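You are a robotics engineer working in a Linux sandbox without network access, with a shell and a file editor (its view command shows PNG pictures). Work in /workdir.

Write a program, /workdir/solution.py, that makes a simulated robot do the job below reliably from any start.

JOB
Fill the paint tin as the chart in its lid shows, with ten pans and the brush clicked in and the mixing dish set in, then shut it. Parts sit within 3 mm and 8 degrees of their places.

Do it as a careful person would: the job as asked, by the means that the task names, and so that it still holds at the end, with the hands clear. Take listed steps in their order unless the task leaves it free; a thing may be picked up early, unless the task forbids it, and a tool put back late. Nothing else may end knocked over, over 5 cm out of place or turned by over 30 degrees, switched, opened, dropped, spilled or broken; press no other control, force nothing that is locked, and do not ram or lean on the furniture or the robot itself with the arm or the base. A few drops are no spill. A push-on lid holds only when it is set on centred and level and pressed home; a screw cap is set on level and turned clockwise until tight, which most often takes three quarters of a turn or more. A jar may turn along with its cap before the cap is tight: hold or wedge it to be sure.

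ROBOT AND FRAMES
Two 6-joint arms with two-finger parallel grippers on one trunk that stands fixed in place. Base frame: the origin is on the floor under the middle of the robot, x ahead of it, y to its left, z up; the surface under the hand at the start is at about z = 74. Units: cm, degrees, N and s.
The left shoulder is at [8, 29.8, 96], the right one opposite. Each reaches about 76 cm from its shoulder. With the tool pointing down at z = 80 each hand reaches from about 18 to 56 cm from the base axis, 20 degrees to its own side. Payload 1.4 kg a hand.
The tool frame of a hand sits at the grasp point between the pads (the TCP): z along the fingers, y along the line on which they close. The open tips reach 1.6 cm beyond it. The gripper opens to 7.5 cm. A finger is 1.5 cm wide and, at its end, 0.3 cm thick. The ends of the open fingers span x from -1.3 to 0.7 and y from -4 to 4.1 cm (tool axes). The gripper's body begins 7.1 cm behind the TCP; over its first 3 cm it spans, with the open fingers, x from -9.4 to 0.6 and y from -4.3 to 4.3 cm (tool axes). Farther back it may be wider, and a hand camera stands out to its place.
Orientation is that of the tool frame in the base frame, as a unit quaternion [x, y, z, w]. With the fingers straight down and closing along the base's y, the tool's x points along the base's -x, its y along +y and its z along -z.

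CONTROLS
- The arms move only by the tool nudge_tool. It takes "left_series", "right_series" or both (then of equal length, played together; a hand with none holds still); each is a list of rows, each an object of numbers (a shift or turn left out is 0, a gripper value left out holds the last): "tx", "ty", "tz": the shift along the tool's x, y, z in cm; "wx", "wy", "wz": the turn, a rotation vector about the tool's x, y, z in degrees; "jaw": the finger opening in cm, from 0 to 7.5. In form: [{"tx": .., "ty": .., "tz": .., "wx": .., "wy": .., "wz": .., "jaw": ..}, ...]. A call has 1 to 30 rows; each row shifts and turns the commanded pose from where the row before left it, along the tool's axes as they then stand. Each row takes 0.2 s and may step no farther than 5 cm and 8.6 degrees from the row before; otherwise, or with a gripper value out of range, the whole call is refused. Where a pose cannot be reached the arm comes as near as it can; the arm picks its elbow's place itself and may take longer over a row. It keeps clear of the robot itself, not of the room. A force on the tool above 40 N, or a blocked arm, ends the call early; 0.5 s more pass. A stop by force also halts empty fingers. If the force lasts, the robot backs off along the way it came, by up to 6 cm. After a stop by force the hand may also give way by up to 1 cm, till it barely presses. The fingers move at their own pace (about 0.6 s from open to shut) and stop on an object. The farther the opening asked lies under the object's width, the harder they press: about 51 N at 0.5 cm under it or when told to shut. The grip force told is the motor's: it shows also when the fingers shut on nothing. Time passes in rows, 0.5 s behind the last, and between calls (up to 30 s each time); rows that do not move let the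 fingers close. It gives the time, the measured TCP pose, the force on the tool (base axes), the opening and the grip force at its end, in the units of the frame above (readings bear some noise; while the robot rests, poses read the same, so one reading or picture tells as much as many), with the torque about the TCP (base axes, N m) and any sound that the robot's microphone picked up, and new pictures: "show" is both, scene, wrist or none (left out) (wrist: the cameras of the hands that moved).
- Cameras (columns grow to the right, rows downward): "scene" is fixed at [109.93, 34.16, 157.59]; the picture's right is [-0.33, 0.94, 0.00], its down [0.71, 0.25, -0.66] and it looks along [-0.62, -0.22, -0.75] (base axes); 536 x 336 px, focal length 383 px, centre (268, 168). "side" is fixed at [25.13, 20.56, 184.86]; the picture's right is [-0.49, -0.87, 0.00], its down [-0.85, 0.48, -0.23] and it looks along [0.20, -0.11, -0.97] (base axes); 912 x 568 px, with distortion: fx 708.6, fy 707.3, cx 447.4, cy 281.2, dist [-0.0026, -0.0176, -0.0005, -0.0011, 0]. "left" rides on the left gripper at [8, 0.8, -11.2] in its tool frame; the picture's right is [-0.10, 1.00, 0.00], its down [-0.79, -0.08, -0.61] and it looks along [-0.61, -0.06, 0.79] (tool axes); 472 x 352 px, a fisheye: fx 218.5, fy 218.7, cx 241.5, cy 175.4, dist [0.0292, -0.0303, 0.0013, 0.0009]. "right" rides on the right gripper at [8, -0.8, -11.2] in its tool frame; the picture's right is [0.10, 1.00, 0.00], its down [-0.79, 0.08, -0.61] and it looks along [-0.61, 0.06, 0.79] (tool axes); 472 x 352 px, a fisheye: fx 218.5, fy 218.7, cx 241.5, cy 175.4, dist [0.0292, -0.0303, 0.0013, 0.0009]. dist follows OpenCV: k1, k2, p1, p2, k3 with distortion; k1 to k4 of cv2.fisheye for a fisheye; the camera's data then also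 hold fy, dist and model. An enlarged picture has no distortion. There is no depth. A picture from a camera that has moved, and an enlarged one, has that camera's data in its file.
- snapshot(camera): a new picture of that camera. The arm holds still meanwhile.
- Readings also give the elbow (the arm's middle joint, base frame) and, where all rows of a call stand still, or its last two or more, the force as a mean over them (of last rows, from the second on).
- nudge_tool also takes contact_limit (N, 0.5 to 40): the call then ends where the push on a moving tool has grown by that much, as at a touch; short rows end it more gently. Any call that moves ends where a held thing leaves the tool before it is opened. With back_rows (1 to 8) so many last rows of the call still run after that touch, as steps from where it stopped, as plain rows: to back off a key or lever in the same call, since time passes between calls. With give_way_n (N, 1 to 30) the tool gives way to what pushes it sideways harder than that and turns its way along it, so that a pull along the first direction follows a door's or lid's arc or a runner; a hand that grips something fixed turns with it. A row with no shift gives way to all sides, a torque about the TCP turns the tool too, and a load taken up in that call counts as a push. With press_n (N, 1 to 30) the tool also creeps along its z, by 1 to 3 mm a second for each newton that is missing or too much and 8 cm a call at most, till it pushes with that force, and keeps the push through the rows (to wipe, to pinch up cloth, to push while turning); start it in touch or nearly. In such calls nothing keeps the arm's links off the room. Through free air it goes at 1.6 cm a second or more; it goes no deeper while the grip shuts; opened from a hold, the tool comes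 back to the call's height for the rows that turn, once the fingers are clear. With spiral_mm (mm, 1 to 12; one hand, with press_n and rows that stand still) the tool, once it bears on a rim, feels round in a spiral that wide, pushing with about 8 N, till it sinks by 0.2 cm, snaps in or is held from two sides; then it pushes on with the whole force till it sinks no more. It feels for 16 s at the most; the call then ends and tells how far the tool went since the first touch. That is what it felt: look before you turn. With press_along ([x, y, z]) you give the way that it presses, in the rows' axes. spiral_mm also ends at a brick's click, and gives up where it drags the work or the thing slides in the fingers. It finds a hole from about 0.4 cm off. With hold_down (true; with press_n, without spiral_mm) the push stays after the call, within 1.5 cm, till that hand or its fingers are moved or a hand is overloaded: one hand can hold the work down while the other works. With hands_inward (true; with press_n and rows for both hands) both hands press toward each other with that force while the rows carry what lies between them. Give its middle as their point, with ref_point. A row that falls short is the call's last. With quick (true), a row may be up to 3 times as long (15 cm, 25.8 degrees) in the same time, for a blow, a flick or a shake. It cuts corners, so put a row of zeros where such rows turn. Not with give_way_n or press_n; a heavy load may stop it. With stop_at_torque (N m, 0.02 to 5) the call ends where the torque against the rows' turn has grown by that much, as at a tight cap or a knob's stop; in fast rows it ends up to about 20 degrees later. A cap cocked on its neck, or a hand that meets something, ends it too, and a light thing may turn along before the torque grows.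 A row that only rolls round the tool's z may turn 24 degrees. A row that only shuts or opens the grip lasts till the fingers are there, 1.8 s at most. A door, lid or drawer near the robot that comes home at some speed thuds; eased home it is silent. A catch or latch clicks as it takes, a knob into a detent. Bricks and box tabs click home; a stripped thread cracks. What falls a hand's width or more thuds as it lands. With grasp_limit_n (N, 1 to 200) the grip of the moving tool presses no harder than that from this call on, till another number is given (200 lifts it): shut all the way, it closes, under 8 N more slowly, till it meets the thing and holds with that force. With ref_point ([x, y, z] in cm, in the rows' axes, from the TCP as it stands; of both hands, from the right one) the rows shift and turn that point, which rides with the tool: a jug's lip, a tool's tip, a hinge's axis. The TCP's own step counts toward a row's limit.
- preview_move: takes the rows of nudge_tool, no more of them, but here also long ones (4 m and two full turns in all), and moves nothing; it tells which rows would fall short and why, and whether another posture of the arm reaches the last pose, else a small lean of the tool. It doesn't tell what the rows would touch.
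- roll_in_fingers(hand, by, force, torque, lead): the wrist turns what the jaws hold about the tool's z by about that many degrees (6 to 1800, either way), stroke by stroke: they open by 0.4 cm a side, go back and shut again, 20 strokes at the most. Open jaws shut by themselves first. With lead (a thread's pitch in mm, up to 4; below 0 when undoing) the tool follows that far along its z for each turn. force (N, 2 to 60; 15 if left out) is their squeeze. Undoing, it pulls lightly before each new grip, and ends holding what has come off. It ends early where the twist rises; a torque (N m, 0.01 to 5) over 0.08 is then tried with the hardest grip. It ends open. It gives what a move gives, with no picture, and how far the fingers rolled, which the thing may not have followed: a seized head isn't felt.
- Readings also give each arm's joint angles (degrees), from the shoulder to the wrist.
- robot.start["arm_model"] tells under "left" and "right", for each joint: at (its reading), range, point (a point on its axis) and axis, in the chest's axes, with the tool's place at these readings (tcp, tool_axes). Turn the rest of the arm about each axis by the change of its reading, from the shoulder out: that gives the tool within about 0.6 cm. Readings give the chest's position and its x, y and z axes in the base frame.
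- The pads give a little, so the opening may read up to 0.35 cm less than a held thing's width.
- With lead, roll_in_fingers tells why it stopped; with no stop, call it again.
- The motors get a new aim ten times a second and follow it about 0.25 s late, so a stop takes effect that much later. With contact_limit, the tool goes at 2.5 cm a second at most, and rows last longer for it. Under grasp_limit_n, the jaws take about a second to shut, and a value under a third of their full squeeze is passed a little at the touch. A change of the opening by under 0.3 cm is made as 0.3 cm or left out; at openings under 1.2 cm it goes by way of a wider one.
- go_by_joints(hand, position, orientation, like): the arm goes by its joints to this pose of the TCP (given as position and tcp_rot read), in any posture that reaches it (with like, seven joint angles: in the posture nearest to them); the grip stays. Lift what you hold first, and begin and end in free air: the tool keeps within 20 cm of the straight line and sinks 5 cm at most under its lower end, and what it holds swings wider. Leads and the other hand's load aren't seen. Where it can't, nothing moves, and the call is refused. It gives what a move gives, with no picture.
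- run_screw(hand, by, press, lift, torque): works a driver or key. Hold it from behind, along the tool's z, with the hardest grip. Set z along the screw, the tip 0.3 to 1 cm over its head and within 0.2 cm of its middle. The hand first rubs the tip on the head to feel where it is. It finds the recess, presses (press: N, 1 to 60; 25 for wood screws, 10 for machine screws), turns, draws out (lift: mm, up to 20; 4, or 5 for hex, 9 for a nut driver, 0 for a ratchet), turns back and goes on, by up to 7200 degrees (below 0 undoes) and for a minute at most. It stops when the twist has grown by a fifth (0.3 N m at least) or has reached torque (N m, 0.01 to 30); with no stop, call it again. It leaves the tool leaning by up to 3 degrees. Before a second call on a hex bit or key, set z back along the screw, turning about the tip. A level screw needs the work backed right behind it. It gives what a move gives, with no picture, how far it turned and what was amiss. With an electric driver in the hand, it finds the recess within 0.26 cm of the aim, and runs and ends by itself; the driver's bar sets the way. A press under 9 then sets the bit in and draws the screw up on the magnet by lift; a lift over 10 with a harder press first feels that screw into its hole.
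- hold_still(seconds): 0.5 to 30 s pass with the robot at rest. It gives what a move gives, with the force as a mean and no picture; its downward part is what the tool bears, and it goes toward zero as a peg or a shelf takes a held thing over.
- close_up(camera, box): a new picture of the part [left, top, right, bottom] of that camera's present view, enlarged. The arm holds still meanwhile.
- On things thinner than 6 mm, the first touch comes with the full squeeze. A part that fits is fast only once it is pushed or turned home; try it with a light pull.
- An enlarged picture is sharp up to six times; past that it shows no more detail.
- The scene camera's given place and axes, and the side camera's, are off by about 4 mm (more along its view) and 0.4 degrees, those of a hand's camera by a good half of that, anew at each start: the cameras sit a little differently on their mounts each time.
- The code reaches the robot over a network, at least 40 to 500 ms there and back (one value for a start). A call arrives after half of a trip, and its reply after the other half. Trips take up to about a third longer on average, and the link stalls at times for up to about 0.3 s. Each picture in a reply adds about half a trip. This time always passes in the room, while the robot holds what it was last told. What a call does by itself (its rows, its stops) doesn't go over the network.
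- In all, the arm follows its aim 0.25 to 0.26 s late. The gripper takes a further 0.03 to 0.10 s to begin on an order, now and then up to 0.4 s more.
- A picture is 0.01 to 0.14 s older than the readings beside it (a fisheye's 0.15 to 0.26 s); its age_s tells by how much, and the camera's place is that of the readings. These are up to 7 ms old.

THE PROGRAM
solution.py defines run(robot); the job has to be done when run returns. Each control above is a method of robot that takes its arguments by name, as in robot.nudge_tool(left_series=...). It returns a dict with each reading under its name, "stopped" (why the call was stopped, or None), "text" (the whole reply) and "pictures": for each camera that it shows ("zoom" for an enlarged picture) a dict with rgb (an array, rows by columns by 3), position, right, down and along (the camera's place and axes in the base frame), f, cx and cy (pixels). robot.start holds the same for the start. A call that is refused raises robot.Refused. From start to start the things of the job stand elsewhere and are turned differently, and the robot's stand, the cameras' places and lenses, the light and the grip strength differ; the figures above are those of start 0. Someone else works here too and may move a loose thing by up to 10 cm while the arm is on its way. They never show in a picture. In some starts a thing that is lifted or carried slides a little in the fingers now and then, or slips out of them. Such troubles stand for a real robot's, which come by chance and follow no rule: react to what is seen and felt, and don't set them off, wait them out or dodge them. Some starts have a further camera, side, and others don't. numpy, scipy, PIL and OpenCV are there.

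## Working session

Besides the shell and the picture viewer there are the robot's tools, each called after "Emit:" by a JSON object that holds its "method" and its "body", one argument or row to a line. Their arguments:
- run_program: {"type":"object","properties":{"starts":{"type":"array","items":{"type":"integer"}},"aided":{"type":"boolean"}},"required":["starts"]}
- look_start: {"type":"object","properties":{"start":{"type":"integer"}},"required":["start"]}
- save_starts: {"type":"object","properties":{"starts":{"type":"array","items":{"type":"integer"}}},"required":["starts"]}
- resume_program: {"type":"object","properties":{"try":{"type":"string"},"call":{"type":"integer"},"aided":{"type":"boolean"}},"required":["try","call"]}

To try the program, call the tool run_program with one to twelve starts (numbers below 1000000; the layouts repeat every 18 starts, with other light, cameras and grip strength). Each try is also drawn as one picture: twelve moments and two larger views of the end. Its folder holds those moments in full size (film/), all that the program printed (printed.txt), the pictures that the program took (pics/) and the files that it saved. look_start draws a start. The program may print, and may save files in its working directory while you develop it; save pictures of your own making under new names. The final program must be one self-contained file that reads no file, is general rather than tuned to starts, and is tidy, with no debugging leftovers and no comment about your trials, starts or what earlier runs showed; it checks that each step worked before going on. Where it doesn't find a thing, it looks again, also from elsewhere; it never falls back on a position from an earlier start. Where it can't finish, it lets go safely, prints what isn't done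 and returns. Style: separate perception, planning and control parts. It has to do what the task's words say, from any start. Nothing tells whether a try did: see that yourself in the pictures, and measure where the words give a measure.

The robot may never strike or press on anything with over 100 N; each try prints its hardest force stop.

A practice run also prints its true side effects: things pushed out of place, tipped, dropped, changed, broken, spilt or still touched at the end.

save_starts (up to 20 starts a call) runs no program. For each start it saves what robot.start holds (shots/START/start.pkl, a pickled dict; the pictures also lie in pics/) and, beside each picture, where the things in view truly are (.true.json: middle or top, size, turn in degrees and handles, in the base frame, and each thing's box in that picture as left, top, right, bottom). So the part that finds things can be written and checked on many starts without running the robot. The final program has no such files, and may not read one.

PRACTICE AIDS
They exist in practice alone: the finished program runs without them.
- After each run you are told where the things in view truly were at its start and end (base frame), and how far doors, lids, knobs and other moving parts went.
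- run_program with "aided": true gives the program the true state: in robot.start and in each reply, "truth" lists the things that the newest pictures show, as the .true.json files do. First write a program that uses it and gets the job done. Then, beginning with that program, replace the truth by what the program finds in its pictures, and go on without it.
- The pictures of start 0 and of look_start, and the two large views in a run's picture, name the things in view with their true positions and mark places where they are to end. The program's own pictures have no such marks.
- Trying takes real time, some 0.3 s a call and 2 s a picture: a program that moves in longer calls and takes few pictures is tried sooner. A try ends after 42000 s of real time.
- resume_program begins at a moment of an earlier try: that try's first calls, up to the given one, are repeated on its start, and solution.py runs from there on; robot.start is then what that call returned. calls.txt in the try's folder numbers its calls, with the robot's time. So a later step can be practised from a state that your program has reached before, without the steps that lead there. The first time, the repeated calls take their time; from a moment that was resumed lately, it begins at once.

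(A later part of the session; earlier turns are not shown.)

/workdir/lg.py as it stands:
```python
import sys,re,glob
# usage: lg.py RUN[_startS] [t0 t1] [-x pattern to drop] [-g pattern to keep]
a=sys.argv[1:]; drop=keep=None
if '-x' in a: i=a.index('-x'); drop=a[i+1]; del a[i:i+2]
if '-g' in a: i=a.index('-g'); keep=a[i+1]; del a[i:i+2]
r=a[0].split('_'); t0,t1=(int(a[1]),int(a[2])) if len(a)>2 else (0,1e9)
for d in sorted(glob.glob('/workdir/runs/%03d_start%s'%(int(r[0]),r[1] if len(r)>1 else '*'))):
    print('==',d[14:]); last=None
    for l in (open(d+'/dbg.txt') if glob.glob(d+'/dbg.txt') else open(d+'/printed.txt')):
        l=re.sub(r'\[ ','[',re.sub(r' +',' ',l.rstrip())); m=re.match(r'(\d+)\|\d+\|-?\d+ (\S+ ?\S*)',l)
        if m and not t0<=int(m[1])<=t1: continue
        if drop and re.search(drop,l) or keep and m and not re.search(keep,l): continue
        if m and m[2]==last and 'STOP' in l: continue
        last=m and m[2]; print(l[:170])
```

```bash
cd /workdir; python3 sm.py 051
```

```text
051_start36 | yel@139 .sp ora@269 .D.sp red@331 .s pin@386 .s pur@456 .s blu@520 .s tea@572 .s gre@641 .s bro@761 .D.s bla@813 .s dis@952 .D.s bru@1030 .s open@1043 lid=99.40 standing@1094 down@1115 down@1139p | The tin is filled and shut.
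051_start37 | yel@268 .sp ora@335 .sp red@447 .D.sp pin@495 .s pur@533 .s blu@583 .s tea@661 .sRp gre@721 .sp bro@759 .s bla@818 ..s dis@878 .s bru@1199 ..sssssssD.ssp open@1208 [drag@1212] lid=98.10 standing@1267R down@1286 down@1304p | The tin is filled and shut.
051_start38 | yel@129 .sp ora@231 .sp red@283 .s pin@331 .s pur@396 .s blu@507 .spBp tea@576 .sp gre@661 .D.s bro@712 ..s bla@805 .sp dis@871 .s? bru@957 .ss open@965 lid=96.20 standing@997R down@1015 down@1033p | The tin is filled and shut.
051_start39 | pur@108 .s pin@170 .sss red@274 .D.s ora@397 .D.s yel@455 .s bla@517 .sp bro@678 .D.sp gre@721 .s tea@839 .D.s blu@883 .s dis@972 .ss bru@1030 .s open@1042 lid=96.70 standing@1087 down@1106 down@1117 down@1128 down@1139 down@1159p down@1170 down@1181 down@1192 | Not done: the lid was not heard and seen to shut.
051_start40 | pur@128 .s pin@210 .sss red@274 .s ora@382 .D.s yel@447 .s bla@507 .s bro@627 .D.s gre@685 .s tea@807 .D.ss blu@850 .s dis@1073 ..D.ND.s bru@1170 .s open@1182 lid=83.40 standing@1217R down@1238 down@1250 down@1262 down@1275 down@1287 down@1299 down@1311 down@1323 | Not done: the lid was not heard and seen to shut.
051_start41 | pur@119 .sp pin@188 .s red@281 .sp ora@372 .s yel@447 .s bla@502 .sp bro@551 .ss? gre@602 .s [633 FORCE] [638 FORCE] tea@753 .RFRFD.D.s?! tea@840 .ND.s blu@902 .s dis@969 .ss bru@1033 .s open@1041 [drag@1044] lid=93.70 standing@1097 down@1114 down@1130p | The tin is filled and shut.
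051_start42 | yel@140 .sp ora@261 .D.s red@315 .s pin@460 .D.s pur@518 .s blu@601 .s tea@671 .s gre@740 .s bro@799 .s?! [1342 FORCE] [1355 FORCE] [1358 FORCE] bla@2598 .sssssssD.sssssssD.sssssssD.ssssssD.sssssB?! bla@3299 .D.sssssssD.sssssssD.ssssssB?! dis@3416 .s bru@3493 .s [3498 FILLED (brown is not in its place black is not in its place)] [3518 FORCE] [3521 FORCE] [3524 FORCE] [3553 FORCE] [3557 FORCE] [3560 FORCE] [3575 FORCE] [3578 FORCE] [3581 FORCE] [3604 FORCE] [3607 FORCE] [3611 FORCE] [3633 FORCE] [3636 FORCE] [3640 FORCE] [3655 FORCE] [3659 FORCE] [3662 FORCE] [3668 FORCE] [3671 FORCE] [3675 FORCE] [3697 FORCE] [3717 FORCE] [3719 FORCE] [3722 FORCE] [5647 FILLED (brown is not in its place black is not in its place)] [7990 FILLED (brown is not in its place black is not in its place)] | Not done: brown is not in its place; black is not in its place; the lid is left open.
051_start44 | [90 MISSING (dish) ([ 1. -0. -0.] 74.76)] ora@257 .D.sp red@393 ...sp yel@450 .s pin@522 .s pur@581 .s tea@702 .sBp gre@896 .D.ssp blu@1000 .sBp bro@1256 .D.D.sp bla@1372 .sp dis@1546 .D.s bru@1854 .sssssssD.s open@1871 [drag@1876] [drag@1925] lid=100.00 standing@2004 down@2027 down@2051p | The tin is filled and shut.
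051_start45 | [50 MISSING (black) ([1.   0.06 0.  ] 68.48)] yel@100 .s ora@189 .sBp red@234 .s pin@287 .s pur@329 .s blu@443 .D.s? tea@593 .D.D.s gre@647 .s bro@840 .D..sss bla@995 .s dis@1052 .s bru@1123 .s open@1131 [drag@1134] lid=98.80 down@1198 standing@1210 down@1229 [1242 FORCE] down@1247pF | The tin is filled and shut.
051_start46 | yel@183 .sssp ora@228 .s red@326 .D.s pin@387 .s pur@430 .s blu@508 .sp tea@606 .sBp gre@737 .sssp bro@797 .s bla@850 .s dis@885 .s bru@971 .s open@986 [drag@990] lid=100.00 standing@1066 down@1086 down@1106p | The tin is filled and shut.
051_start47 | yel@163 .D..s ora@282 .D.s red@332 .s pin@380 .s pur@427 .s blu@475 .s tea@571 .D.s gre@618 .s bro@706 .D.s bla@813 .D.s dis@856 .s bru@939 .ss open@954 [drag@957] lid=89.60 standing@1007R down@1026 down@1043p | The tin is filled and shut.
051_start49 | ora@140 .D.s red@210 .s yel@274 .s pin@387 ..D.s pur@438 .s [466 FORCE] tea@583 .F.D.s gre@629 .s blu@736 .D.s bro@847 .D.s bla@895 .s dis@998 .D.s bru@1130 .sssss open@1141 [drag@1144] lid=99.30 down@1220 standing@1233 down@1253 down@1272p | The tin is filled and shut.
```

```bash
cd /workdir && cat src/r_lid.py
```

```text
# =============================================================================
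# Control: shutting the lid
# =============================================================================

PINCH_OPENING, PIVOT_FORCE = 1.8, 6
CATCH = np.array([0.0, -4.8, LID_TOP])


def open_lid(scene):
    return scene.tin @ lid_frame(scene.raised)


def pinch_wall(hand, scene, pinch):
    """Take the lid or the base by its wall. False if that fails, or if the tin has moved meanwhile."""
    def tray():
        return open_lid(scene) if pinch[1, 3] > TIN_HALF[1] else scene.tin

    planned = tray() @ pinch
    hand.go(shift(z=HOVER) @ planned, scene.fence, jaw=PINCH_OPENING)
    if not see_tin(hand, scene) or length((tray() @ pinch - planned)[:2, 3]) > 4.5:
        return False
    for height in (1.3,) + (0.03,) * 9:
        if not hand.land(shift(z=height) @ tray() @ pinch, 1.8) or not see_tin(hand, scene):
            break
        error = (inverse(tray()) @ hand.tool - pinch)[:3, 3]
        dbg('pinch', error)
        if error[2] < 0.1 and length(error[:2]) < 0.45:
            hand.grip(0.0)
            dbg('pinched', hand.jaw)
            if hand.jaw < 0.6:
                return True
            hand.grip(PINCH_OPENING)
    hand.rise(HOVER)
    return False


def move_tin(hands, scene, judge):
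    """Draw the tin by its wall to where judge(scene) gives a lower cost."""
    if not look_round_tin(hands, scene):
        return
    plan = plan_drag([hand.kin for hand in hands], scene, judge)
    dbg('drag', plan and (plan[0], plan[1][:3, 3], step_between(scene.tin, plan[2])))
    if plan is None:
        return
    hand, pinch, goal = hands[plan[0]], plan[1], plan[2]
    if pinch_wall(hand, scene, pinch):
        grip = inverse(scene.tin) @ hand.tool
        start = shift(z=0.4) @ scene.tin
        swing = turn([0, 0, wrap(heading(goal[:3, 0]) - heading(start[:3, 0]))])
        end = pose(swing @ start[:3, :3], [*goal[:2, 3], start[2, 3]])
        hand.follow([m @ grip for m in [start] + line_between(start, end, 0.6, 3.0)])
        hand.sink(0.6)
        scene.tin = hand.tool @ inverse(grip)
        hand.let_go(1.4)
        see_tin(hand, scene)


def stand_lid_up(hand, scene, swing):
    """Swing the lid up by its wall and let go of it."""
    if not pinch_wall(hand, scene, swing.pinches[0]):
        return
    see_tin(hand, scene)
    offset = pose(position=(inverse(open_lid(scene)) @ hand.tool - swing.pinches[0])[:3, 3])
    path = [scene.tin @ lid_frame(max(angle, scene.raised)) @ offset @ pinch
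            for angle, pinch in zip(swing.angles, swing.pinches)]
    held = hand.follow(path[1:swing.firm])
    dbg('firm', step_between(path[swing.firm - 1], hand.tool), hand.jaw, hand.force, LIDNOW(hand))
    if held and swing.pivot:
        hand.grip(0.0, grasp_limit_n=PIVOT_FORCE)
        hand.follow(path[swing.firm:])
        dbg('swung', step_between(path[-1], hand.tool), hand.jaw, hand.force, LIDNOW(hand))
    hand.grip(PINCH_OPENING, grasp_limit_n=FULL_GRIP)
    away = 2.2 * (scene.tin @ lid_frame(swing.angles[-1] - 15))[:3, 2]
    hand.follow(line_between(hand.tool, pose(position=away) @ hand.tool, 0.7))
    hand.rise(scene.tin[2, 3] + 19.0 - hand.tool[2, 3])
    dbg('left lid', LIDNOW(hand))


def push_lid_over(hands, scene):
    """Tip the standing lid onto the base with the shut fingers. Gives whether its catch clicked."""
    index, poses = plan_poke([hand.kin for hand in hands], scene, [push_path(x) for x in (0.0, -3.0, 3.0)])
    hand, path = hands[index], scene.tin @ poses
    hand.go(path[0], scene.fence, jaw=0.0)
    hand.clicked = False
    hand.follow([m for a, b in zip(path, path[1:]) for m in line_between(a, b, 1.0)])
    dbg('pushed', hand.force, LIDNOW(hand))
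    hand.rise(HOVER + 5.0)
    return hand.clicked


def see_shut_tin(hand, scene, enlarged=False):
    """Measure the shut tin from where the hand is. False if it is not in sight."""
    view = hand.zoom(apply(scene.tin, [0, 0, LID_TOP]), 17.0) if enlarged else hand.look()
    fit = find_shut_tin(view, scene.tin)
    dbg('see shut', fit and (fit.share, fit.count, step_between(scene.tin, fit.pose)))
    if fit is not None:
        scene.tin = fit.pose
    return fit is not None


def lid_state(hands, scene, looks):
    """Look whether the lid lies "open" or "down" on the base; if neither is seen, it is "standing"."""
    for hand in itertools.islice(glances(hands, scene), looks):
        if see_shut_tin(hand, scene, True):
            return "down"
        if see_tin(hand, scene):
            return "open"
    return "standing"


def shut_lid(hands, scene):
    """Stand the lid up, tip it over and press it home. Gives whether it was heard and seen to shut."""
    kins = [hand.kin for hand in hands]
    swings, pushes, presses, latched = 0, 0, 0, False
    while swings < 10 and pushes < 5 and presses < 4:
        state = lid_state(hands, scene, 3 if pushes else 1)
        dbg('LID', state, latched)
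        if state == "down" and latched:
            return True
        if state == "down":
            presses += 1
            latched = poke(hands, scene, CATCH, lambda hand: see_shut_tin(hand, scene), 0.5)
        elif state == "standing":
            pushes += 1
            latched = push_lid_over(hands, scene)
        else:
            swings += 1
            for limit in (0.0 if swings % 3 == 0 else SWING_COST, 2 * SWING_COST):
                if plan_swing(kins, scene)[0] > limit:
                    move_tin(hands, scene, lambda scene: plan_swing(kins, scene)[0])
            cost, index, swing = plan_swing(kins, scene)
            dbg('swing', cost, index, swing.pinches[0][:3, 3], swing.pivot, swing.angles[-1])
            if np.isfinite(cost):
                stand_lid_up(hands[index], scene, swing)
                scene.failures.append(scene.tin @ swing.poses[0])
                scene.misses["pivot"] += swing.pivot > 0
    return False
```

```bash
cd /workdir && cat src/q_parts.py
```

```text
# =============================================================================
# Control: taking a part, seating it, putting it down
# =============================================================================

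# Heights over the seat at which a pan meets the ribs, the brush meets its clips, and the brush rests in them.
ON_RIBS, AT_CLIPS, IN_CLIPS = 0.35, 0.3, 0.05
BRUSH_OVER_REST = 0.47


def best_hand(hands, scene, part):
    return min(hands, key=lambda hand: plan_grasp(hand.kin, scene, within_reach(hand.kin, scene, part))[0])


def hover_over(hand, scene, part):
    """Look at a part from above its best grasp. Gives the part, the grasp and whether it is direct; or None."""
    cost, grasp, _ = plan_grasp(hand.kin, scene, within_reach(hand.kin, scene, part))
    for _ in range(4):
        scene.forget(part)
        if not np.isfinite(cost):
            break
        planned = within_reach(hand.kin, scene, part).pose @ grasp.tool
        if not hand.go(shift(z=HOVER) @ planned, scene.fence, jaw=grasp.opening):
            scene.failures.append(planned)
        view = hand.zoom(part.position, 4.0 + part.half[1])
        seen = [other for other in find_parts(view, part.position) if other.apart(part.position) < 9.0]
        same = [other for other in seen if other.name == part.name
                or (part.name == "blank" or other.name == "blank" and not part.upright)
                and other.apart(part.position) < 2.5]
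        found = min(same, key=lambda other: other.apart(part.position), default=None) or refit_lying(view, part)
        dbg('hover', part.name, [(p.name, p.share) for p in seen], found and step_between(part.pose, found.pose))
        scene.absorb(seen)
        if found is None or not same and part.half is PAN_HALF and paint_name(view, found.pose) != part.name:
            scene.failures.append(planned)
            break
        part = found
        scene.forget(part)
        scene.loose.append(part)
        if scene.on_tin(part.position, 4.0):
            see_tin(hand, scene)
        cost, grasp, onward = plan_grasp(hand.kin, scene, within_reach(hand.kin, scene, part), near=hand.tool)
        dbg('plan', cost, grasp.tilt, grasp.lean, grasp.width, onward)
        gap = step_between(hand.tool, shift(z=HOVER) @ part.pose @ grasp.tool)
        if np.isfinite(hand.kin.strain(part.pose @ grasp.tool)) and length(gap[:3]) < 4.0 and length(gap[3:]) < 16.0:
            return part, grasp, onward
    return None


def approach(hand, part, grasp):
    """Bring the open fingers round a part. Gives the part as last seen; None if they do not get there."""
    hand.land(shift(z=1.2) @ part.pose @ grasp.tool, 1.5, jaw=grasp.opening)
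    for looks in range(5):
        part = refit_lying(hand.zoom(part.position, 1.8 + part.half[1]), part)
        dbg('take', part and (part.share, grasp.miss(part, hand.tool), step_between(part.pose @ grasp.tool, hand.tool)))
        if part is None or grasp.miss(part, hand.tool) < 1.1 + 0.25 * looks:
            return part
        if looks > 1 and grasp.miss(part, hand.tool) > 3.5:
            break
        for landings in range(7):
            if not hand.land(part.pose @ grasp.tool, 1.8) or grasp.miss(part, hand.tool) < 0.8 + 0.1 * landings:
                break
    return None


def close_on_brush(hand, grasp):
    """Shut the fingers by steps while they bear on the brush's rest, so that a leaning hand sinks as they close.

    Gives the height of the brush's axis, as this touch tells it.
    """
    for jaw in (grasp.width + 0.6, grasp.width + 0.3):
        hand.grip(jaw)
        hand.feel_down(1.0)
        dbg('closing', hand.jaw, hand.tool[:3, 3])
    hand.grip(0.0, grasp_limit_n=5)
    dbg('closing', hand.jaw, hand.tool[:3, 3])
    return apply(hand.tool, finger_points(grasp.width, (0.0,)))[:, 2].min() + BRUSH_OVER_REST


def approach_brush(hand, part, grasp):
    """Lower the fingers astride the brush onto what it lies on, and close them lightly. Gives the brush, or None."""
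    def zoom():
        return hand.zoom(part.position, 1.5 + part.half[1])

    def miss():
        return grasp.miss(part, hand.sunk_to(part.pose @ grasp.tool))

    def height():
        return (hand.tool - part.pose @ grasp.tool)[2, 3]

    for looks in range(6):
        for _ in range(4 if looks else 1):
            if not hand.aim(part.pose @ grasp.tool, 1.3 if looks else 2.0, jaw=grasp.opening):
                return None
            if miss() < 0.5 + 0.1 * looks:
                break
        part = refit_lying(zoom(), part)
        dbg('aim', part and (part.share, miss(), part.position))
        if part is None:
            return None
        if looks and miss() < 0.7 + 0.1 * looks:
            hand.sink(height())
            hand.feel_down(2.0)
            view = zoom()
            part = refit_lying(view, part)
            dbg('astride', part and (part.share, (hand.tool - part.pose @ grasp.tool)[:3, 3], miss(), hand.force))
            if part is None:
                return None
            if height() < 0.4 and miss() < 2.0:
                rise = np.clip(close_on_brush(hand, grasp) - part.position[2], -0.7, 0.5)
                dbg('rise', rise)
                return refit_brush_at_height(view, part.slid(view.position, rise)) or part
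            hand.relax()
            hand.sink(-1.5)
    return None


def lifts_tin(hand, scene, held):
    """Pull lightly at a part that is held in the tin. If the tin comes along, it is set back."""
    def height():
        see_tin(hand, scene, held)
        return np.array([hand.tool[2, 3], apply(inverse(scene.tin), hand.tool[:3, 3])[2]])

    before = height()
    hand.sink(-1.6)
    risen, freed = height() - before
    dbg('pull', risen, freed)
    if risen < 0.7 or freed > 0.25 * risen:
        return False
    hand.feel_down(6.0)
    return True


def take(hand, scene, part, grasp):
    """Close the fingers on a part and lift it. Gives the part in the tool's frame, or None."""
    part, held = (approach_brush if part.name == "brush" else approach)(hand, part, grasp), None
    if part is not None:
        tool = hand.tool
        hand.grip(0.0, grasp_limit_n=FULL_GRIP)
        held = in_fingers(part, hand.tool if part.name == "brush" else tool)
        dbg('gripped', hand.jaw, hand.squeeze)
        if not grasp.width - 0.45 < hand.jaw < grasp.opening - 0.4:
            held = None
        elif scene.on_tin(part.position, 0.0) and lifts_tin(hand, scene, held):
            held = None
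            if scene.in_seat(part):
                scene.seat(part.name)
        if held is None:
            hand.grip(grasp.opening)
    hand.sink(-1.0)
    hand.rise(HOVER - 1.0)
    return held


def see_held(hand, held, anew=False):
    """The held part as it now sits in the fingers; None if it is not to be made out."""
    view = hand.zoom(apply(hand.tool, held.position), 1.2 + held.half[1])
    part = refit_held(view, held.at(hand.tool @ held.pose), anew)
    dbg('held', part and (part.share, step_between(hand.tool @ held.pose, part.pose)))
    return part and part.at(inverse(hand.tool) @ part.pose)


def seat_error(scene, seat, held, tool):
    """How far a held part is from its seat, along the tin's axes; the worse of its two ends."""
    ends = np.array([[0, 1, 0], [0, -1, 0]]) * min(held.half[1], 2.0)
    errors = apply(inverse(scene.tin) @ tool @ held.pose, ends) - apply(seat, ends)
    if held.name == "brush":
        errors *= [0.9, 0.7, 1.0]
    return np.abs(errors[:, :2]).max(), errors[:, 2].mean()


def dodge_after(scene, seat, held, tool, dodge):
    """How far along its row to aim a pan beside its seat: the more, the oftener it lands on its neighbour."""
    x, _, z = apply(inverse(scene.tin) @ tool, held.position) - seat[:3, 3]
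    return np.clip(dodge - 0.07 * np.sign(x), -0.2, 0.2) if held.name in scene.chart and z > 0.85 else dodge / 2


def line_up(hand, scene, seat, held, anew):
    """Hover so that lowering the shoulder alone brings the held part onto a seat.

    Gives the part as it was last seen in the fingers, and whether it is lined up.
    """
    entry = shift(z=AT_CLIPS if held.name == "brush" else ON_RIBS) @ seat

    def miss():
        return seat_error(scene, entry, held, hand.sunk_to(scene.tin @ entry @ inverse(held.pose)))[0]

    for landings in range(22):
        if not hand.aim(scene.tin @ entry @ inverse(held.pose), 1.2 if landings else 1.6) or hand.clicked:
            break
        allowed = 0.05 + 0.004 * landings
        dbg('line up', miss())
        if landings % 7 == 0 or miss() < allowed:
            held = see_held(hand, held, anew and landings == 0) if hand.holding else None
            if held is None or not see_tin(hand, scene, held):
                break
            if miss() < allowed + 0.015:
                return held, True
    return held, False


def press_home(hand, scene, point, most):
    """Push into the tin ever harder, until a click is heard."""
    for force in range(6, most + 1, 5):
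        if hand.clicked or not hand.press(-scene.tin[:3, 2], apply(hand.tool, point), force - np.array([3, 1, 0, 0])):
            break
        dbg('press', force, hand.force, hand.clicked)


def hover_over_seat(hand, scene, held):
    """Bring a held part over its seat, wherever the tin has got to. Gives the seat, or None."""
    for moves in range(4):
        cost, seat = plan_seat(hand.kin, scene, held.name, inverse(held.pose))
        above = shift(z=HOVER - 1.0) @ scene.tin @ seat @ inverse(held.pose)
        gap = step_between(hand.tool, above)
        if not np.isfinite(cost) or not hand.holding:
            break
        if moves and length(gap[:3]) < 3.5 and length(gap[3:]) < 16.0:
            return seat
        hand.go(above, scene.fence)
        if not see_tin(hand, scene, held):
            hand.go(look_out(hand, scene.tin[:3, 3]), scene.fence)
            if not see_tin(hand, scene, held):
                break
    return None


def sink_to_seat(hand, scene, seat, held, allowed):
    """Lower a lined-up part. Gives the part in the fingers, and whether it seems to have found its way in."""
    hand.sink(seat_error(scene, seat, held, hand.tool)[1] + (0.7 if held.name == "brush" else 0.3))
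    see_tin(hand, scene, held)
    aside, height = seat_error(scene, seat, held, hand.tool)
    if held.name == "brush" and height < 0.48:
        dbg('on clips', aside, height)
        resting = held.at(hand.tool @ held.pose).slid((hand.tool @ hand.mount)[:3, 3], IN_CLIPS - height)
        held = held.at(inverse(hand.tool) @ resting.pose)
        aside, height = seat_error(scene, seat, held, hand.tool)
    dbg('sunk', aside, height, hand.force, hand.clicked)
    return held, aside < allowed and height < 0.3 or aside < 0.1


def seat_part(hand, scene, held):
    """Bring a held part into its seat and let go. Gives whether it clicked; None if it is not in."""
    seat = hover_over_seat(hand, scene, held)
    hand.clicked, dodge = False, 0.0
    for attempt in range(7):
        if seat is None:
            break
        held, lined_up = line_up(hand, scene, shift(x=dodge) @ seat, held, attempt % 3 == 2)
        if held is None:
            break
        held, entered = sink_to_seat(hand, scene, seat, held, 0.16 + 0.03 * attempt) if lined_up else (held, False)
        if entered:
            press_home(hand, scene, held.position, 6 if held.name == "dish" else 26)
        elif not hand.clicked:
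            dodge = dodge_after(scene, seat, held, hand.tool, dodge) if lined_up else dodge
            dbg('dodge', dodge)
            hand.relax()
            hand.clicked = lifts_tin(hand, scene, held)
        if entered or hand.clicked:
            hand.let_go(0.45 if held.name == "brush" else 0.6)
            return hand.clicked
        if not lined_up:
            seat = hover_over_seat(hand, scene, held) if attempt < 2 else None
    return None


def is_seated(hand, scene, name):
    """Whether a part is seen in its seat."""
    seat = scene.tin @ scene.seats[name]
    part = Part(name, seat @ shift(z=0.08))
    part = refit_seated(hand.zoom(part.position, 1.8 + part.half[1]), part)
    error = None if part is None else step_between(seat, part.pose)
    dbg('seated', name, part and (part.share, error))
    return part is not None and np.abs(error[:2]).max() < 0.45 and abs(error[5]) < 7.0


def poke(hands, scene, point, see, tolerance):
    """Press on a point of the tin with the shut fingertips. see(hand) measures the tin anew.

    Gives whether a click was heard.
    """
    index, poses = plan_poke([hand.kin for hand in hands], scene, [[point + UP * HOVER, point]])
    hand = hands[index]
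    hand.go(scene.tin @ poses[0], scene.fence, jaw=0.0)
    hand.clicked = False
    see(hand)
    for _ in range(10):
        if not hand.aim(scene.tin @ poses[1], 0.9) or not see(hand):
            break
        miss = length((inverse(scene.tin) @ hand.sunk_to(scene.tin @ poses[1]) - poses[1])[:2, 3])
        dbg('poke', miss)
        if miss < tolerance:
            hand.feel_down(2.5)
            press_home(hand, scene, [0, 0, TIP_Z], 41)
            hand.relax()
            break
    hand.rise(HOVER)
    return hand.clicked


def click_in(hands, scene, name):
    """Press from above on a part that lies in its seat, until it clicks. Gives whether it did."""
    part = Part(name, scene.seats[name])
    for offset in (-0.9, -2.4, 0.6) if name == "brush" else (0.0, 0.0):
        point = apply(part.pose, [0, offset, 0]) + UP * (part.half[2] + 0.15)
        if poke(hands, scene, point, lambda hand: see_tin(hand, scene), 0.2 if name == "brush" else 0.3):
            return True
    return False


def settle(hands, hand, scene, name, clicked):
    """See to a part that was let go in its seat: it counts as seated, or else as loose where it lies."""
    seen = see_tin(hand, scene) and is_seated(hand, scene, name)
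    place = scene.tin @ shift(z=ON_RIBS) @ scene.seats[name]
    if name == "dish":
        home = seen or not search_near(hand, scene, name, place[:3, 3]) or scene.in_seat(scene.get(name))
    else:
        home = clicked or seen and click_in(hands, scene, name)
    dbg('DONE', name, seen, home)
    if home:
        scene.seat(name)
    elif scene.get(name) is None:
        scene.lost_at[name] = place[:3, 3]
        scene.loose.append(Part(name, scene.tin @ shift(z=ON_RIBS) @ scene.seats[name]))


def set_down(hand, scene, held, holds):
    """Put a held part down on a bare place from where it can be taken better."""
    seen = []
    for lie, hold in plan_set_downs(hand.kin, [hand.kin, hand.partner.kin], scene, held.name, holds):
        beside = [shift(z=HOVER) @ lie @ hold @ shift(-1.5, side * held.half[1]) for side in (-1.2, 1.2)]
        hand.go(min(beside, key=hand.kin.strain), scene.fence)
        view = hand.look()
        cover_solid(view, apply(hand.tool, held.corners), 0.4)
        seen.append((clutter(view, held.at(lie)), lie, hold))
        dbg('clutter', seen[-1][0], lie[:3, 3])
        if seen[-1][0] < 0.3 or not hand.holding:
            break
    _, lie, hold = min(seen, key=lambda option: option[0])
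    hand.go(shift(z=HOVER) @ lie @ hold, scene.fence)
    if not hand.holding:
        return
    hand.land(shift(z=-3.0) @ hand.command, 1.2)
    hand.feel_down(5.0)
    place = hand.tool @ inverse(hold)
    dbg('set down', place[:3, 3], hand.force)
    hand.let_go(1.6)
    scene.loose.append(held.at(place))


def place_part(hands, scene, part, name):
    """One attempt to bring the part that is wanted, or one that may be it, to its seat or nearer to it."""
    hand = best_hand(hands, scene, part)
    plan = hover_over(hand, scene, part)
    if plan is None:
        search_near(hand, scene, part.name, part.position)
        return
    part, grasp, direct = plan
    if part.name not in (name, "blank"):
        return
    held = take(hand, scene, part, grasp)
    if held is None:
        scene.failures.append(part.pose @ grasp.tool)
        return
    scene.forget(part)
    scene.searches[part.name] = 0
    if part.name == "brush" and scene.rest is None:
        scene.rest = part.position
    clicked = seat_part(hand, scene, held) if direct else None
    if clicked is not None:
        settle(hands, hand, scene, part.name, clicked)
        return
    scene.misses[hand.kin, part.name] += direct
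    if hand.holding:
        hand.rise(2.0)
        set_down(hand, scene, held, [inverse(held.pose)] if part.upright else righting_holds(grasp))
    if scene.get(part.name) is None:
        scene.lost_at[part.name] = hand.tool[:3, 3]
        search_near(hand, scene, part.name, hand.tool[:3, 3])
```

```bash
cd /workdir && python3 lg.py 051_start42 740 900 | cut -c1-220 | head -120
```

```text
(no output)
```

```bash
cd /workdir && cat src/n_hand.py
```

```text
# =============================================================================
# Control: an arm with its camera and fingers
# =============================================================================

FULL_GRIP = 200


class Hand(Arm):
    """An arm that also takes pictures, each placed where the arm's readings put its camera."""

    def __init__(self, robot, side):
        super().__init__(robot, side)
        self.lens = View(robot.start["pictures"][side])
        self.given_mount = self.mount = inverse(self.tool) @ self.lens.pose
        self.outward = 1.0 if side == "left" else -1.0
        self.partner, self.parked = None, False

    def station(self, azimuth, radius, height, tilt):
        """A pose in the air in front of the shoulder; the azimuth counts away from the other arm."""
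        azimuth *= self.outward
        place = self.kin.shoulder + radius * turn([0, 0, azimuth])[:, 0]
        return pose(hand_turn(azimuth, tilt), [*place[:2], height])

    def park(self, fence=None):
        if not self.parked:
            self.parked = self.travel(self.station(38, 24, 100, 0), fence)

    def go(self, target, fence=None, **options):
        """Travel to a pose, once the other arm is out of the way."""
        self.partner.park(fence)
        self.parked = False
        return self.travel(target, fence, **options)

    @property
    def holding(self):
        return self.jaw > 0.5 and self.squeeze > 3.0

    def let_go(self, room):
        """Stop pushing, open the fingers by so much and draw them up."""
        self.relax()
        self.grip(min(self.jaw + room, 7.5))
        self.sink(-1.2)
        self.rise(HOVER - 1.2)

    def free(self):
        """Put down what the fingers still hold, and lift them clear."""
        if not self.parked:
            if self.holding:
                self.feel_down(30.0)
            self.let_go(1.4)
            self.grip(7.5, grasp_limit_n=FULL_GRIP)

    def _view(self, picture):
        """A picture's pose shows how far the arm has crept; at rest it is tied to the readings anew."""
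        view = View(picture)
        if self.rested:
            self.given_mount = inverse(self.tool) @ view.pose
        self.tool = view.pose @ inverse(self.given_mount)
        view.pose = self.tool @ self.mount
        cover_hand(view, self.tool, self.jaw, 0.12)
        cover_box(view, self.kin.plate * [1, -1, 1] - [PLATE_DEPTH, 0, PLATE_THICKNESS], self.kin.plate)
        dbg('view', view)
        return view

    def look(self):
        return self._view(self.robot.snapshot(camera=self.side)["pictures"][self.side])

    def zoom(self, point, half):
        """An enlarged picture of what lies within half (cm) of a point."""
        lens = self.lens
        lens.pose = self.tool @ self.mount
        reach = np.clip(half * lens.focal[0] / length(point - lens.position), 8, lens.size.min() / 2 - 1)
        middle = np.clip(lens.project(point), reach, lens.size - reach)
        box = [int(round(v)) for v in (*(middle - reach), *(middle + reach))]
        return self._view(self.robot.close_up(camera=self.side, box=box)["pictures"]["zoom"])

    def calibrate(self):
        """Find the camera's place on the hand from a picture of the fingers."""
        for azimuth, height in ((15, 96), (0, 90), (30, 92), (-15, 94)):
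            self.go(self.station(azimuth, 26, height, 0), jaw=3.4)
            self.look()
            self.mount = self.given_mount
            view = self.zoom(apply(self.tool, [0, 0, 0.5]), 3.6)
            fit = fit_fingers(view, self.tool, self.jaw)
            dbg('fingers', fit.share, step_between(self.tool, fit.pose)[:3])
            if fit.share > 0.68:
                self.mount = inverse(fit.pose) @ view.pose
                return


def make_hands(robot):
    left, right = Hand(robot, "left"), Hand(robot, "right")
    left.partner, right.partner = right, left
    right.park()
    return left, right


def nearest_hand(hands, place):
    return min(hands, key=lambda hand: length(place - hand.kin.shoulder))
```

```bash
cd /workdir && cat src/m_arm.py
```

```text
# =============================================================================
# Control: one arm
# =============================================================================

ROW_SHIFT, ROW_TURN, CALL_ROWS = 4.5, 8.0, 30

# Per joint: how far friction keeps it from its aim (degrees) and its stiffness (N cm a degree).
PLAY = np.array([0.4, 1.15, 0.65, 0.8, 0.8, 0.6])
STIFFNESS = np.array([140.0, 140.0, 140.0, 17.5, 17.5, 17.5])
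SHOULDER = np.eye(6)[1]


def line_between(a, b, shift_step, turn_step=ROW_TURN):
    """Poses from a (left out) to b, on a straight line."""
    run, swing = b[:3, 3] - a[:3, 3], turn_vector(a[:3, :3].T @ b[:3, :3])
    count = max(1, int(np.ceil(max(length(run) / shift_step, length(swing) / turn_step))))
    return [pose(a[:3, :3] @ turn(swing * t), a[:3, 3] + run * t)
            for t in np.arange(1, count + 1) / count]


class Arm:
    """Moves one arm through absolute poses and keeps its newest readings.

    clicked tells whether a click was heard during its moves since that flag was last cleared;
    rested, whether it had time to come to rest before its newest readings.
    """

    def __init__(self, robot, side):
        self.robot, self.side = robot, side
        self.kin = Kinematics(robot.start, side)
        self.clicked, self.rested = False, True
        self._note(robot.start)
        self.command = self.tool.copy()
        self.lag, self.landings = np.zeros(6), 0

    def _note(self, reply):
        side = self.side
        self.reply = reply
        self.tool = pose(Rotation.from_quat(reply[side + "_tcp_rot"]).as_matrix(), reply[side + "_position"])
        self.jaw, self.squeeze = reply[side + "_grip_width"], reply[side + "_gripper_force"]
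        self.clicked |= any(line.startswith("heard") and ("snap" in line or "click" in line)
                            for line in reply.get("text", "").splitlines())

    @property
    def joints(self):
        return self.kin.solve(self.tool)

    def play(self, poses, jaw=None, **options):
        """Command the poses, a row each. False if the robot stopped early."""
        rows, last, self.rested = [], self.command, False
        for target in poses:
            for m in line_between(last, target, ROW_SHIFT):
                row = dict(zip(("tx", "ty", "tz", "wx", "wy", "wz"), map(float, step_between(last, m))))
                rows.append(row if jaw is None else {**row, "jaw": float(jaw)})
                last = m
        for first in range(0, len(rows), CALL_ROWS):
            series = {self.side + "_series": rows[first:first + CALL_ROWS]}
            self._note(self.robot.nudge_tool(**series, **options))
            if self.reply["stopped"] or "out of reach" in self.reply["text"]:
                self.command = self.tool.copy()
                return False
        self.command = last
        return True

    def play_joints(self, path, **options):
        path = np.clip(path, self.kin.low + 0.5, self.kin.high - 0.5)
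        return self.play([self.kin.forward(joints) for joints in path], **options)

    def glide(self, target, step=3.5, **options):
        return self.play(line_between(self.command, target, step) + [target], **options)

    def grip(self, jaw, **options):
        return self.play([self.command], jaw=jaw, **options)

    def route(self, target, fence):
        """Poses through free air to a target: by the joints, at evenly changing height, round fence and plate."""
        ends = np.array([self.command, target])
        start, end = self.kin.solve(ends)
        count = int(np.ceil(max(length(ends[1, :3, 3] - ends[0, :3, 3]) / 3.2, np.abs(end - start).max() / 6.5, 1)))
        path = []
        for t in np.arange(1, count) / count:
            tool = self.kin.forward(start + t * (end - start))
            tool[2, 3] = ends[:, 2, 3] @ [1 - t, t]
            if fence is not None:
                excess = beyond_fence(fence, tool) - beyond_fence(fence, ends).max()
                tool[:3, 3] -= fence[0] * np.clip(excess, 0.0, 10.0 * np.sin(np.pi * t))
            outward = unit((tool[:3, 3] - self.kin.shoulder) * [1, 1, 0])
            wanted = min(3.5, self.kin.clearance(ends).min() + 8.0 * np.sin(np.pi * t))
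            options = np.array([pose(position=outward * away) @ tool for away in np.arange(0.0, 15.0, 0.5)])
            path.append(options[np.argmax(self.kin.clearance(options) >= wanted)])
        return path + [target] * 2

    def travel(self, target, fence=None, **options):
        """Go through free air to a pose; after a stop, go on from a little higher and nearer."""
        for _ in range(3):
            arrived = self.play(self.route(target, fence), **options)
            if arrived or not self.reply["stopped"]:
                break
            inward = unit((self.kin.shoulder - self.tool[:3, 3]) * [1, 1, 0])
            self.glide(pose(position=2.0 * (UP + inward)) @ self.tool, step=1.0)
        self.resync()
        return arrived

    def resync(self):
        """Name the commanded pose outright, so that the rows' rounding does not add up."""
        try:
            self._note(self.robot.go_by_joints(
                hand=self.side, position=self.command[:3, 3].tolist(),
                orientation=Rotation.from_matrix(self.command[:3, :3]).as_quat().tolist(),
                like=np.insert(self.kin.solve(self.command), 2, 0.0).tolist()))
            stopped = self.reply["stopped"]
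        except self.robot.Refused:
            stopped = True
        if stopped:
            self.command = self.tool.copy()
        self.landings, self.rested = min(self.landings, 1), True

    def land(self, target, rise, **options):
        """Come down onto a pose so that each joint arrives from one side, its friction made up for."""
        if not self.kin.reaches(target):
            return False
        goal = self.kin.solve(target)
        jacobian = self.kin.jacobian(goal)
        way = np.array([1.0, -1.0, -1.0, 1.0, -np.sign(jacobian[:, 0] @ jacobian[:, 4]) or 1.0, 1.0])
        lead = way * (2 * PLAY + [0.5, 1, 1, 1.5, 1.2, 1.5])
        lead[1] = rise / jacobian[2, 1] - 2 * PLAY[1]
        end = goal - way * PLAY + self.lag
        haste = np.array([3, 1, 3, 1.5, 3, 3])
        path = [end + lead * [0, 1, 0, 0, 0, 0]] * 2 + [end + lead] * 3
        path += [end + lead * np.clip(1 - t * haste, 0, 1) for t in (1 / 3, 2 / 3, 1, 1)]
        arrived = self.play_joints(path, **options)
        miss = self.joints - goal
        if arrived and np.abs(miss).max() < 2.5:
            self.landings += 1
            self.lag = np.clip(self.lag - miss / min(self.landings, 5), -2.0, 2.0)
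        return arrived

    def swung(self, joints, drop):
        """The joints after the shoulder alone has lowered the tool by so much."""
        joints = np.array(joints)
        joints[1] += drop / -self.kin.jacobian(joints)[2, 1]
        return joints

    def aim(self, target, height, **options):
        """Hover at a height from which the shoulder alone would lower the tool to a pose."""
        return self.land(self.kin.forward(self.swung(self.kin.solve(target), -height)), 1.2, **options)

    def sunk_to(self, target):
        """Where the tool would be if the shoulder alone lowered it to the height of a pose."""
        joints = self.joints
        for _ in range(2):
            joints = self.swung(joints, (self.kin.forward(joints) - target)[2, 3])
        return self.kin.forward(joints)

    def sink(self, drop, pace=0.5):
        """Lower the tool, or raise it, by the shoulder alone, while friction holds the other joints."""
        end = self.swung(self.joints, drop) + self.lag + SHOULDER * PLAY * np.sign(drop)
        run = SHOULDER * (self.kin.solve(self.command) - end)
        return self.play_joints([end + run * t for t in np.linspace(1, 0, int(abs(drop) / pace) + 3)[1:]] + [end])

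    def feel_down(self, most):
        """Lower the tool until it rests on something; the farther out, the longer the steps have to be."""
        top, step = self.tool[2, 3], max(1.0, -1.5 * self.kin.jacobian(self.joints)[2, 1])
        while top - self.tool[2, 3] < most:
            height = self.tool[2, 3]
            if not self.sink(step) or height - self.tool[2, 3] < 0.35:
                return True
        return False

    def press(self, direction, point, forces):
        """Push with a point that is in touch, a row for each force, bending each joint by its share."""
        joints = self.joints
        give = np.degrees(self.kin.jacobian(joints, point).T @ direction) / STIFFNESS
        return self.play_joints([joints + self.lag + SHOULDER * PLAY + give * force for force in forces])

    def relax(self):
        """Stop pushing, without moving."""
        return self.play_joints([self.joints + self.lag] * 2)

    def rise(self, height):
        """Lift the tool straight up from where it is."""
        start, goal = self.kin.forward(self.joints + self.lag), self.tool[2, 3] + height
        path = self.kin.solve([shift(z=z) @ start for z in np.linspace(0, height, int(height / 1.3) + 2)[1:]])
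        if not self.play_joints(np.vstack([path, path[-1]]) - SHOULDER * PLAY) or self.tool[2, 3] < goal - 2.0:
            dbg('RISE', goal - self.tool[2, 3])
            self.command = self.tool.copy()
            self.glide(shift(z=height) @ self.tool)
            self.resync()

    def follow(self, poses, **options):
        """Go along a smooth path, each joint aimed ahead by as much as friction holds it back."""
        path = self.kin.solve([self.tool] + list(poses))
        ahead = PLAY * np.tanh(np.gradient(path, axis=0) / 0.15)
        return self.play_joints((path + ahead + self.lag)[1:], **options)
```

```bash
cd /workdir && cat lg.py; ls runs/051_start42 | head; wc -l runs/051_start42/dbg.txt; head -c 600 runs/051_start42/dbg.txt
```

```text
import sys,re,glob
# usage: lg.py RUN[_startS] [t0 t1] [-x pattern to drop] [-g pattern to keep]
a=sys.argv[1:]; drop=keep=None
if '-x' in a: i=a.index('-x'); drop=a[i+1]; del a[i:i+2]
if '-g' in a: i=a.index('-g'); keep=a[i+1]; del a[i:i+2]
r=a[0].split('_'); t0,t1=(int(a[1]),int(a[2])) if len(a)>2 else (0,1e9)
for d in sorted(glob.glob('/workdir/runs/%03d_start%s'%(int(r[0]),r[1] if len(r)>1 else '*'))):
    print('==',d[14:]); last=None
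    for l in (open(d+'/dbg.txt') if glob.glob(d+'/dbg.txt') else open(d+'/printed.txt')):
        l=re.sub(r'\[ ','[',re.sub(r' +',' ',l.rstrip())); m=re.match(r'(\d+)\|\d+\|-?\d+ (\S+ ?\S*)',l)
        if m and not t0<=int(m[1])<=t1: continue
        if drop and re.search(drop,l) or keep and m and not re.search(keep,l): continue
        if m and m[2]==last and 'STOP' in l: continue
        last=m and m[2]; print(l[:170])
calls.txt
dbg.txt
film
film.png
log.pkl
pics
printed.txt
solution.py
4215 runs/051_start42/dbg.txt
11|8|1 fingers 0.86 [-0.19  0.13 -0.08]
18|14|3 fingers 0.88 [-0.06 -0.06  0.2 ]
21|18|5 tin (1.00 412 [43.73 12.31 75.41] (yellow orange red pink purple blue teal green brown black))
26|22|7 tin (1.00 412 [42.46 11.42 75.39] (yellow orange red pink purple blue teal green brown black))
31|26|9 spot [57.62 19.29 75.2 ] 19.82 ((green 1.00) (yellow 0.98))
31|27|10 spot [50.72 44.19 75.2 ] 15.06 ((dish 0.95))
31|28|11 spot [61.22 45.69 75.2 ] 12.95 ((brush 0.86) (purple 1.00))
31|29|12 spot [43.52 37.29 75.2 ] 7.14 ((dish 1.00) (red 0.97))
31|30|13 spot [59.72 28.59 75.2 ] 6.86 ((green 1.00) (grey
```

```bash
cd /workdir && python3 lg.py 51_42 740 900 | head -100
```

```text
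== 051_start42
740|449|133 see tin (0.99 387 [0.14 -0.28 0.12 0.15 -0.24 0.12] [0.29])
740|450|134 seated green (0.83 [-0.01 -0.01 0.09 -0.15 -0.02 -0.32])
740|450|134 DONE green True True
740|450|134 PART brown 0 brown [60.02 -30.27 74.28]
751|455|135 hover brown ((brown 1.00)) [-0.61 -0.46 0.94 -0.18 2.24 -0.2 ]
751|455|135 plan 1.13 18 0.00 3.00 True
754|457|136 take (0.89 3.89 [0.42 -0.17 -0.63 0.58 1.39 -0.07])
765|462|137 take (0.82 0.39 [0.1 -0.08 -0.01 0.27 -0.11 0.16])
767|463|137 gripped 2.88 57.00
776|468|138 see tin (1.00 312 [0.32 0.48 -0.07 2.74 2.97 -2.29] [0.34])
779|469|138 line up 0.12
779|470|139 held (1.00 [-0. -0.01 0. 0.01 -0. -0.02])
779|471|140 see tin (1.00 313 [-0.08 0.05 -0.1 0.03 0.23 0.18] [0.32])
782|473|141 see tin (1.00 291 [-0.03 0.11 -0.02 0.08 0.68 0.05] [0.3])
782|473|141 sunk 0.01 0.15 [-6.6 -7. 1.9] False
784|474|141 press 6 [-2.8 -4.8 6.6] False
786|475|141 press 11 [-4.2 -4.6 11.8] False
787|476|141 press 16 [-3.5 -3. 18.1] False
789|477|141 press 21 [-2.1 -2.5 24. ] False
791|478|141 press 26 [-1.9 -1.6 26.9] False
799|483|142 see tin None
799|483|142 DONE brown False False
799|483|142 PART brown 1 brown [42.18 9.34 76.13]
811|488|143 hover brown ((teal 0.85) (green 0.81)) None
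816|491|144 see tin (0.97 342 [0.07 -1.16 0.28 -3.29 -3.51 2. ] [0.44])
816|493|146 spot [29.3 15.63 75.2 ] 2.94 ((yellow 1.00) (orange 1.00) (red 0.98) (pink 0.96) (teal 0.88) (blue 0.84) (purple 0.78) (blank 0.75))
816|495|148 spot [51.5 7.83 75.2 ] 4.56 ()
816|496|149 spot [48.2 21.63 75.2 ] 4.54 ((blank 0.82))
816|497|150 spot [44. 13.53 75.2 ] 3.40 ((orange 0.95) (red 0.93) (pink 0.82) (purple 0.78) (blank 0.78) (blank 0.71))
816|498|151 spot [35. 11.13 75.2 ] 3.03 ((yellow 1.00) (orange 1.00) (red 0.98) (teal 0.91) (blue 0.89) (pink 0.87) (purple 0.78) (blank 0.81) (blank 0.73))
816|499|152 spot [35.6 3.03 75.2 ] 2.67 ((teal 0.93) (blue 0.92) (blank 0.78))
816|500|153 spot [41. 6.63 75.2 ] 2.53 ((red 0.94) (orange 0.94) (blue 0.92) (teal 0.92) (green 0.84) (blank 0.73))
816|501|154 spot [39.2 12.93 75.2 ] 2.38 ((yellow 1.00) (orange 1.00) (teal 0.93) (blue 0.92) (red 0.92) (green 0.86) (pink 0.83) (purple 0.83) (blank 0.78) (blank 0.72))
816|502|155 spot [50. 16.23 75.2 ] 2.19 ((purple 0.83))
816|503|156 spot [32.9 18.63 75.2 ] 2.12 ((yellow 1.00) (orange 1.00) (red 0.98) (pink 0.94) (blue 0.90) (teal 0.86) (purple 0.78) (blank 0.75))
816|504|157 spot [37.1 19.53 75.2 ] 2.07 ((orange 0.99) (red 0.97) (pink 0.95))
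816|505|158 spot [41.9 20.43 75.2 ] 2.02 ((pink 0.96) (purple 0.81))
835|508|159 see tin (1.00 306 [0.7 0.26 -0.01 0.4 -0.53 -0.02] [0.3])
835|510|161 spot [30.41 14.44 75.2 ] 2.37 ((pink 0.88) (red 0.88) (orange 0.86) (purple 0.81) (green 0.79) (teal 0.76) (blue 0.74) (yellow 0.73) (blank 0.87))
835|511|162 spot [28.31 11.14 75.2 ] 2.18 ((yellow 0.68) (blue 0.64) (orange 0.62) (teal 0.58))
835|513|164 spot [48.71 21.64 75.2 ] 5.77 ()
835|514|165 spot [50.81 7.24 75.2 ] 3.44 ()
835|515|166 spot [36.11 3.34 75.2 ] 3.26 ((teal 0.79) (blue 0.74))
835|516|167 spot [43.61 7.54 75.2 ] 3.13 ((pink 0.93) (red 0.92) (teal 0.91) (orange 0.89) (green 0.88) (blue 0.73))
835|517|168 spot [44.51 13.54 75.2 ] 3.07 ((pink 0.93) (red 0.91) (purple 0.90) (orange 0.89) (green 0.86))
835|518|169 spot [50.81 16.24 75.2 ] 2.97 ((purple 0.90))
835|519|170 spot [35.51 11.44 75.2 ] 2.48 ((pink 0.88) (red 0.88) (orange 0.88) (teal 0.83) (green 0.74) (blue 0.73) (yellow 0.73) (blank 0.81))
835|520|171 spot [33.11 19.54 75.2 ] 2.08 ((orange 0.92) (pink 0.91) (purple 0.90) (red 0.88) (teal 0.87) (green 0.84) (blue 0.74) (yellow 0.71) (blank 0.80) (blank 0.72)
835|521|172 spot [37.61 20.14 75.2 ] 2.05 ((pink 0.93) (orange 0.89) (purple 0.89) (red 0.88) (green 0.83) (yellow 0.72) (blank 0.80))
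854|524|173 see tin (0.92 212 [-1.4 -0.25 -0.23 -0.16 1. 0.14] [0.26])
854|526|175 spot [27.27 8.97 75.2 ] 2.47 ((blue 0.92) (teal 0.86) (blank 0.71))
854|527|176 spot [40.47 1.17 75.2 ] 2.02 ((teal 0.91) (green 0.80))
854|529|178 spot [52.17 8.07 75.2 ] 6.23 ()
854|530|179 spot [47.37 21.27 75.2 ] 4.33 ((black 0.67) (pink 0.58) (blue 0.58) (blank 0.85))
854|531|180 spot [34.17 11.67 75.2 ] 3.19 ((orange 0.99) (yellow 0.96) (purple 0.92) (red 0.92) (teal 0.90) (pink 0.87) (blue 0.85) (green 0.73))
854|532|181 spot [38.97 22.17 75.2 ] 3.15 ((black 0.64) (pink 0.63) (blue 0.59) (purple 0.55) (blank 0.83) (blank 0.83))
854|533|182 spot [43.47 13.77 75.2 ] 2.91 ((orange 0.98) (red 0.91) (purple 0.89) (pink 0.87) (blank 0.71))
854|534|183 spot [35.97 5.67 75.2 ] 2.90 ((yellow 0.97) (orange 0.97) (red 0.93) (teal 0.86) (blue 0.84) (green 0.76))
854|535|184 spot [40.47 6.87 75.2 ] 2.58 ((purple 0.94) (orange 0.93) (red 0.91) (blue 0.89) (pink 0.88) (teal 0.83) (green 0.76))
854|536|185 spot [49.17 16.17 75.2 ] 2.52 ((purple 0.91))
854|536|185 SEARCH brown 0
870|539|186 see tin (1.00 358 [1.06 0.38 0.45 0.04 -0.68 0.01] [0.29])
874|543|188 see tin (1.00 386 [-0.24 -0.26 -0.2 -0.19 0.15 -0.07] [0.42])
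874|545|190 spot [28.88 18.22 75.2 ] 2.65 ((orange 1.00) (red 1.00) (yellow 0.99) (blue 0.90) (blank 0.75))
874|546|191 spot [27.68 8.02 75.2 ] 2.06 ((blank 0.77))
874|548|193 spot [52.28 7.72 75.2 ] 6.76 ()
874|549|194 spot [48.08 21.52 75.2 ] 4.15 ((blank 0.83))
874|550|195 spot [43.88 14.02 75.2 ] 3.41 ((orange 1.00) (red 0.99) (pink 0.88) (purple 0.86) (blank 0.80))
874|551|196 spot [34.88 11.62 75.2 ] 3.08 ((orange 1.00) (yellow 0.99) (red 0.99) (pink 0.93) (blue 0.90) (teal 0.88) (purple 0.73) (blank 0.83))
874|552|197 spot [31.58 22.72 75.2 ] 2.87 ((orange 1.00) (red 1.00) (yellow 0.99) (blank 0.79))
874|553|198 spot [35.78 3.22 75.2 ] 2.80 ((blue 0.92) (teal 0.91) (blank 0.77))
874|554|199 spot [43.58 7.72 75.2 ] 2.44 ((red 0.98) (blue 0.92) (teal 0.91) (pink 0.89) (purple 0.87) (green 0.81))
874|555|200 spot [39.38 12.82 75.2 ] 2.42 ((orange 0.99) (red 0.99) (yellow 0.98) (teal 0.92) (blue 0.91) (pink 0.91) (purple 0.85) (green 0.83) (blank 0.88))
874|556|201 spot [35.48 24.82 75.2 ] 2.33 ()
874|557|202 spot [39.98 25.72 75.2 ] 2.29 ((blank 0.97))
874|558|203 spot [32.78 18.82 75.2 ] 2.27 ((orange 1.00) (yellow 1.00) (red 0.99) (pink 0.96) (blue 0.87) (blank 0.77))
874|559|204 spot [36.98 19.72 75.2 ] 2.09 ((orange 0.99) (red 0.96))
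895|562|205 see tin (1.00 328 [0.77 0.29 0.02 0.43 -0.73 0.09] [0.2])
895|564|207 spot [30.03 16.64 75.2 ] 3.04 ((pink 0.91) (orange 0.88) (red 0.88) (teal 0.76) (blue 0.74) (yellow 0.73))
895|565|208 spot [41.43 1.34 75.2 ] 2.24 ((teal 0.86) (green 0.81) (blue 0.78) (yellow 0.73) (blank 0.77) (blank 0.71))
895|567|210 spot [48.93 21.74 75.2 ] 5.68 ()
895|568|211 spot [51.63 7.94 75.2 ] 4.58 ()
895|569|212 spot [36.03 3.74 75.2 ] 3.22 ((teal 0.81) (blue 0.74))
895|570|213 spot [44.73 13.64 75.2 ] 2.96 ((pink 0.91) (red 0.91) (orange 0.88) (purple 0.85) (green 0.85) (blank 0.76))
895|571|214 spot [43.83 7.64 75.2 ] 2.90 ((pink 0.92) (red 0.91) (teal 0.91) (orange 0.88) (green 0.81) (blue 0.76))
895|572|215 spot [51.03 16.04 75.2 ] 2.80 ((purple 0.79))
895|573|216 spot [32.73 22.64 75.2 ] 2.61 ((pink 0.89) (orange 0.89) (red 0.87) (green 0.83) (yellow 0.72) (blank 0.78))
895|574|217 spot [40.53 27.14 75.2 ] 2.54 ()
895|575|218 spot [35.43 12.14 75.2 ] 2.48 ((orange 0.91) (pink 0.90) (red 0.88) (teal 0.83) (blue 0.73) (yellow 0.72))
895|576|219 spot [36.33 25.34 75.2 ] 2.20 ()
```

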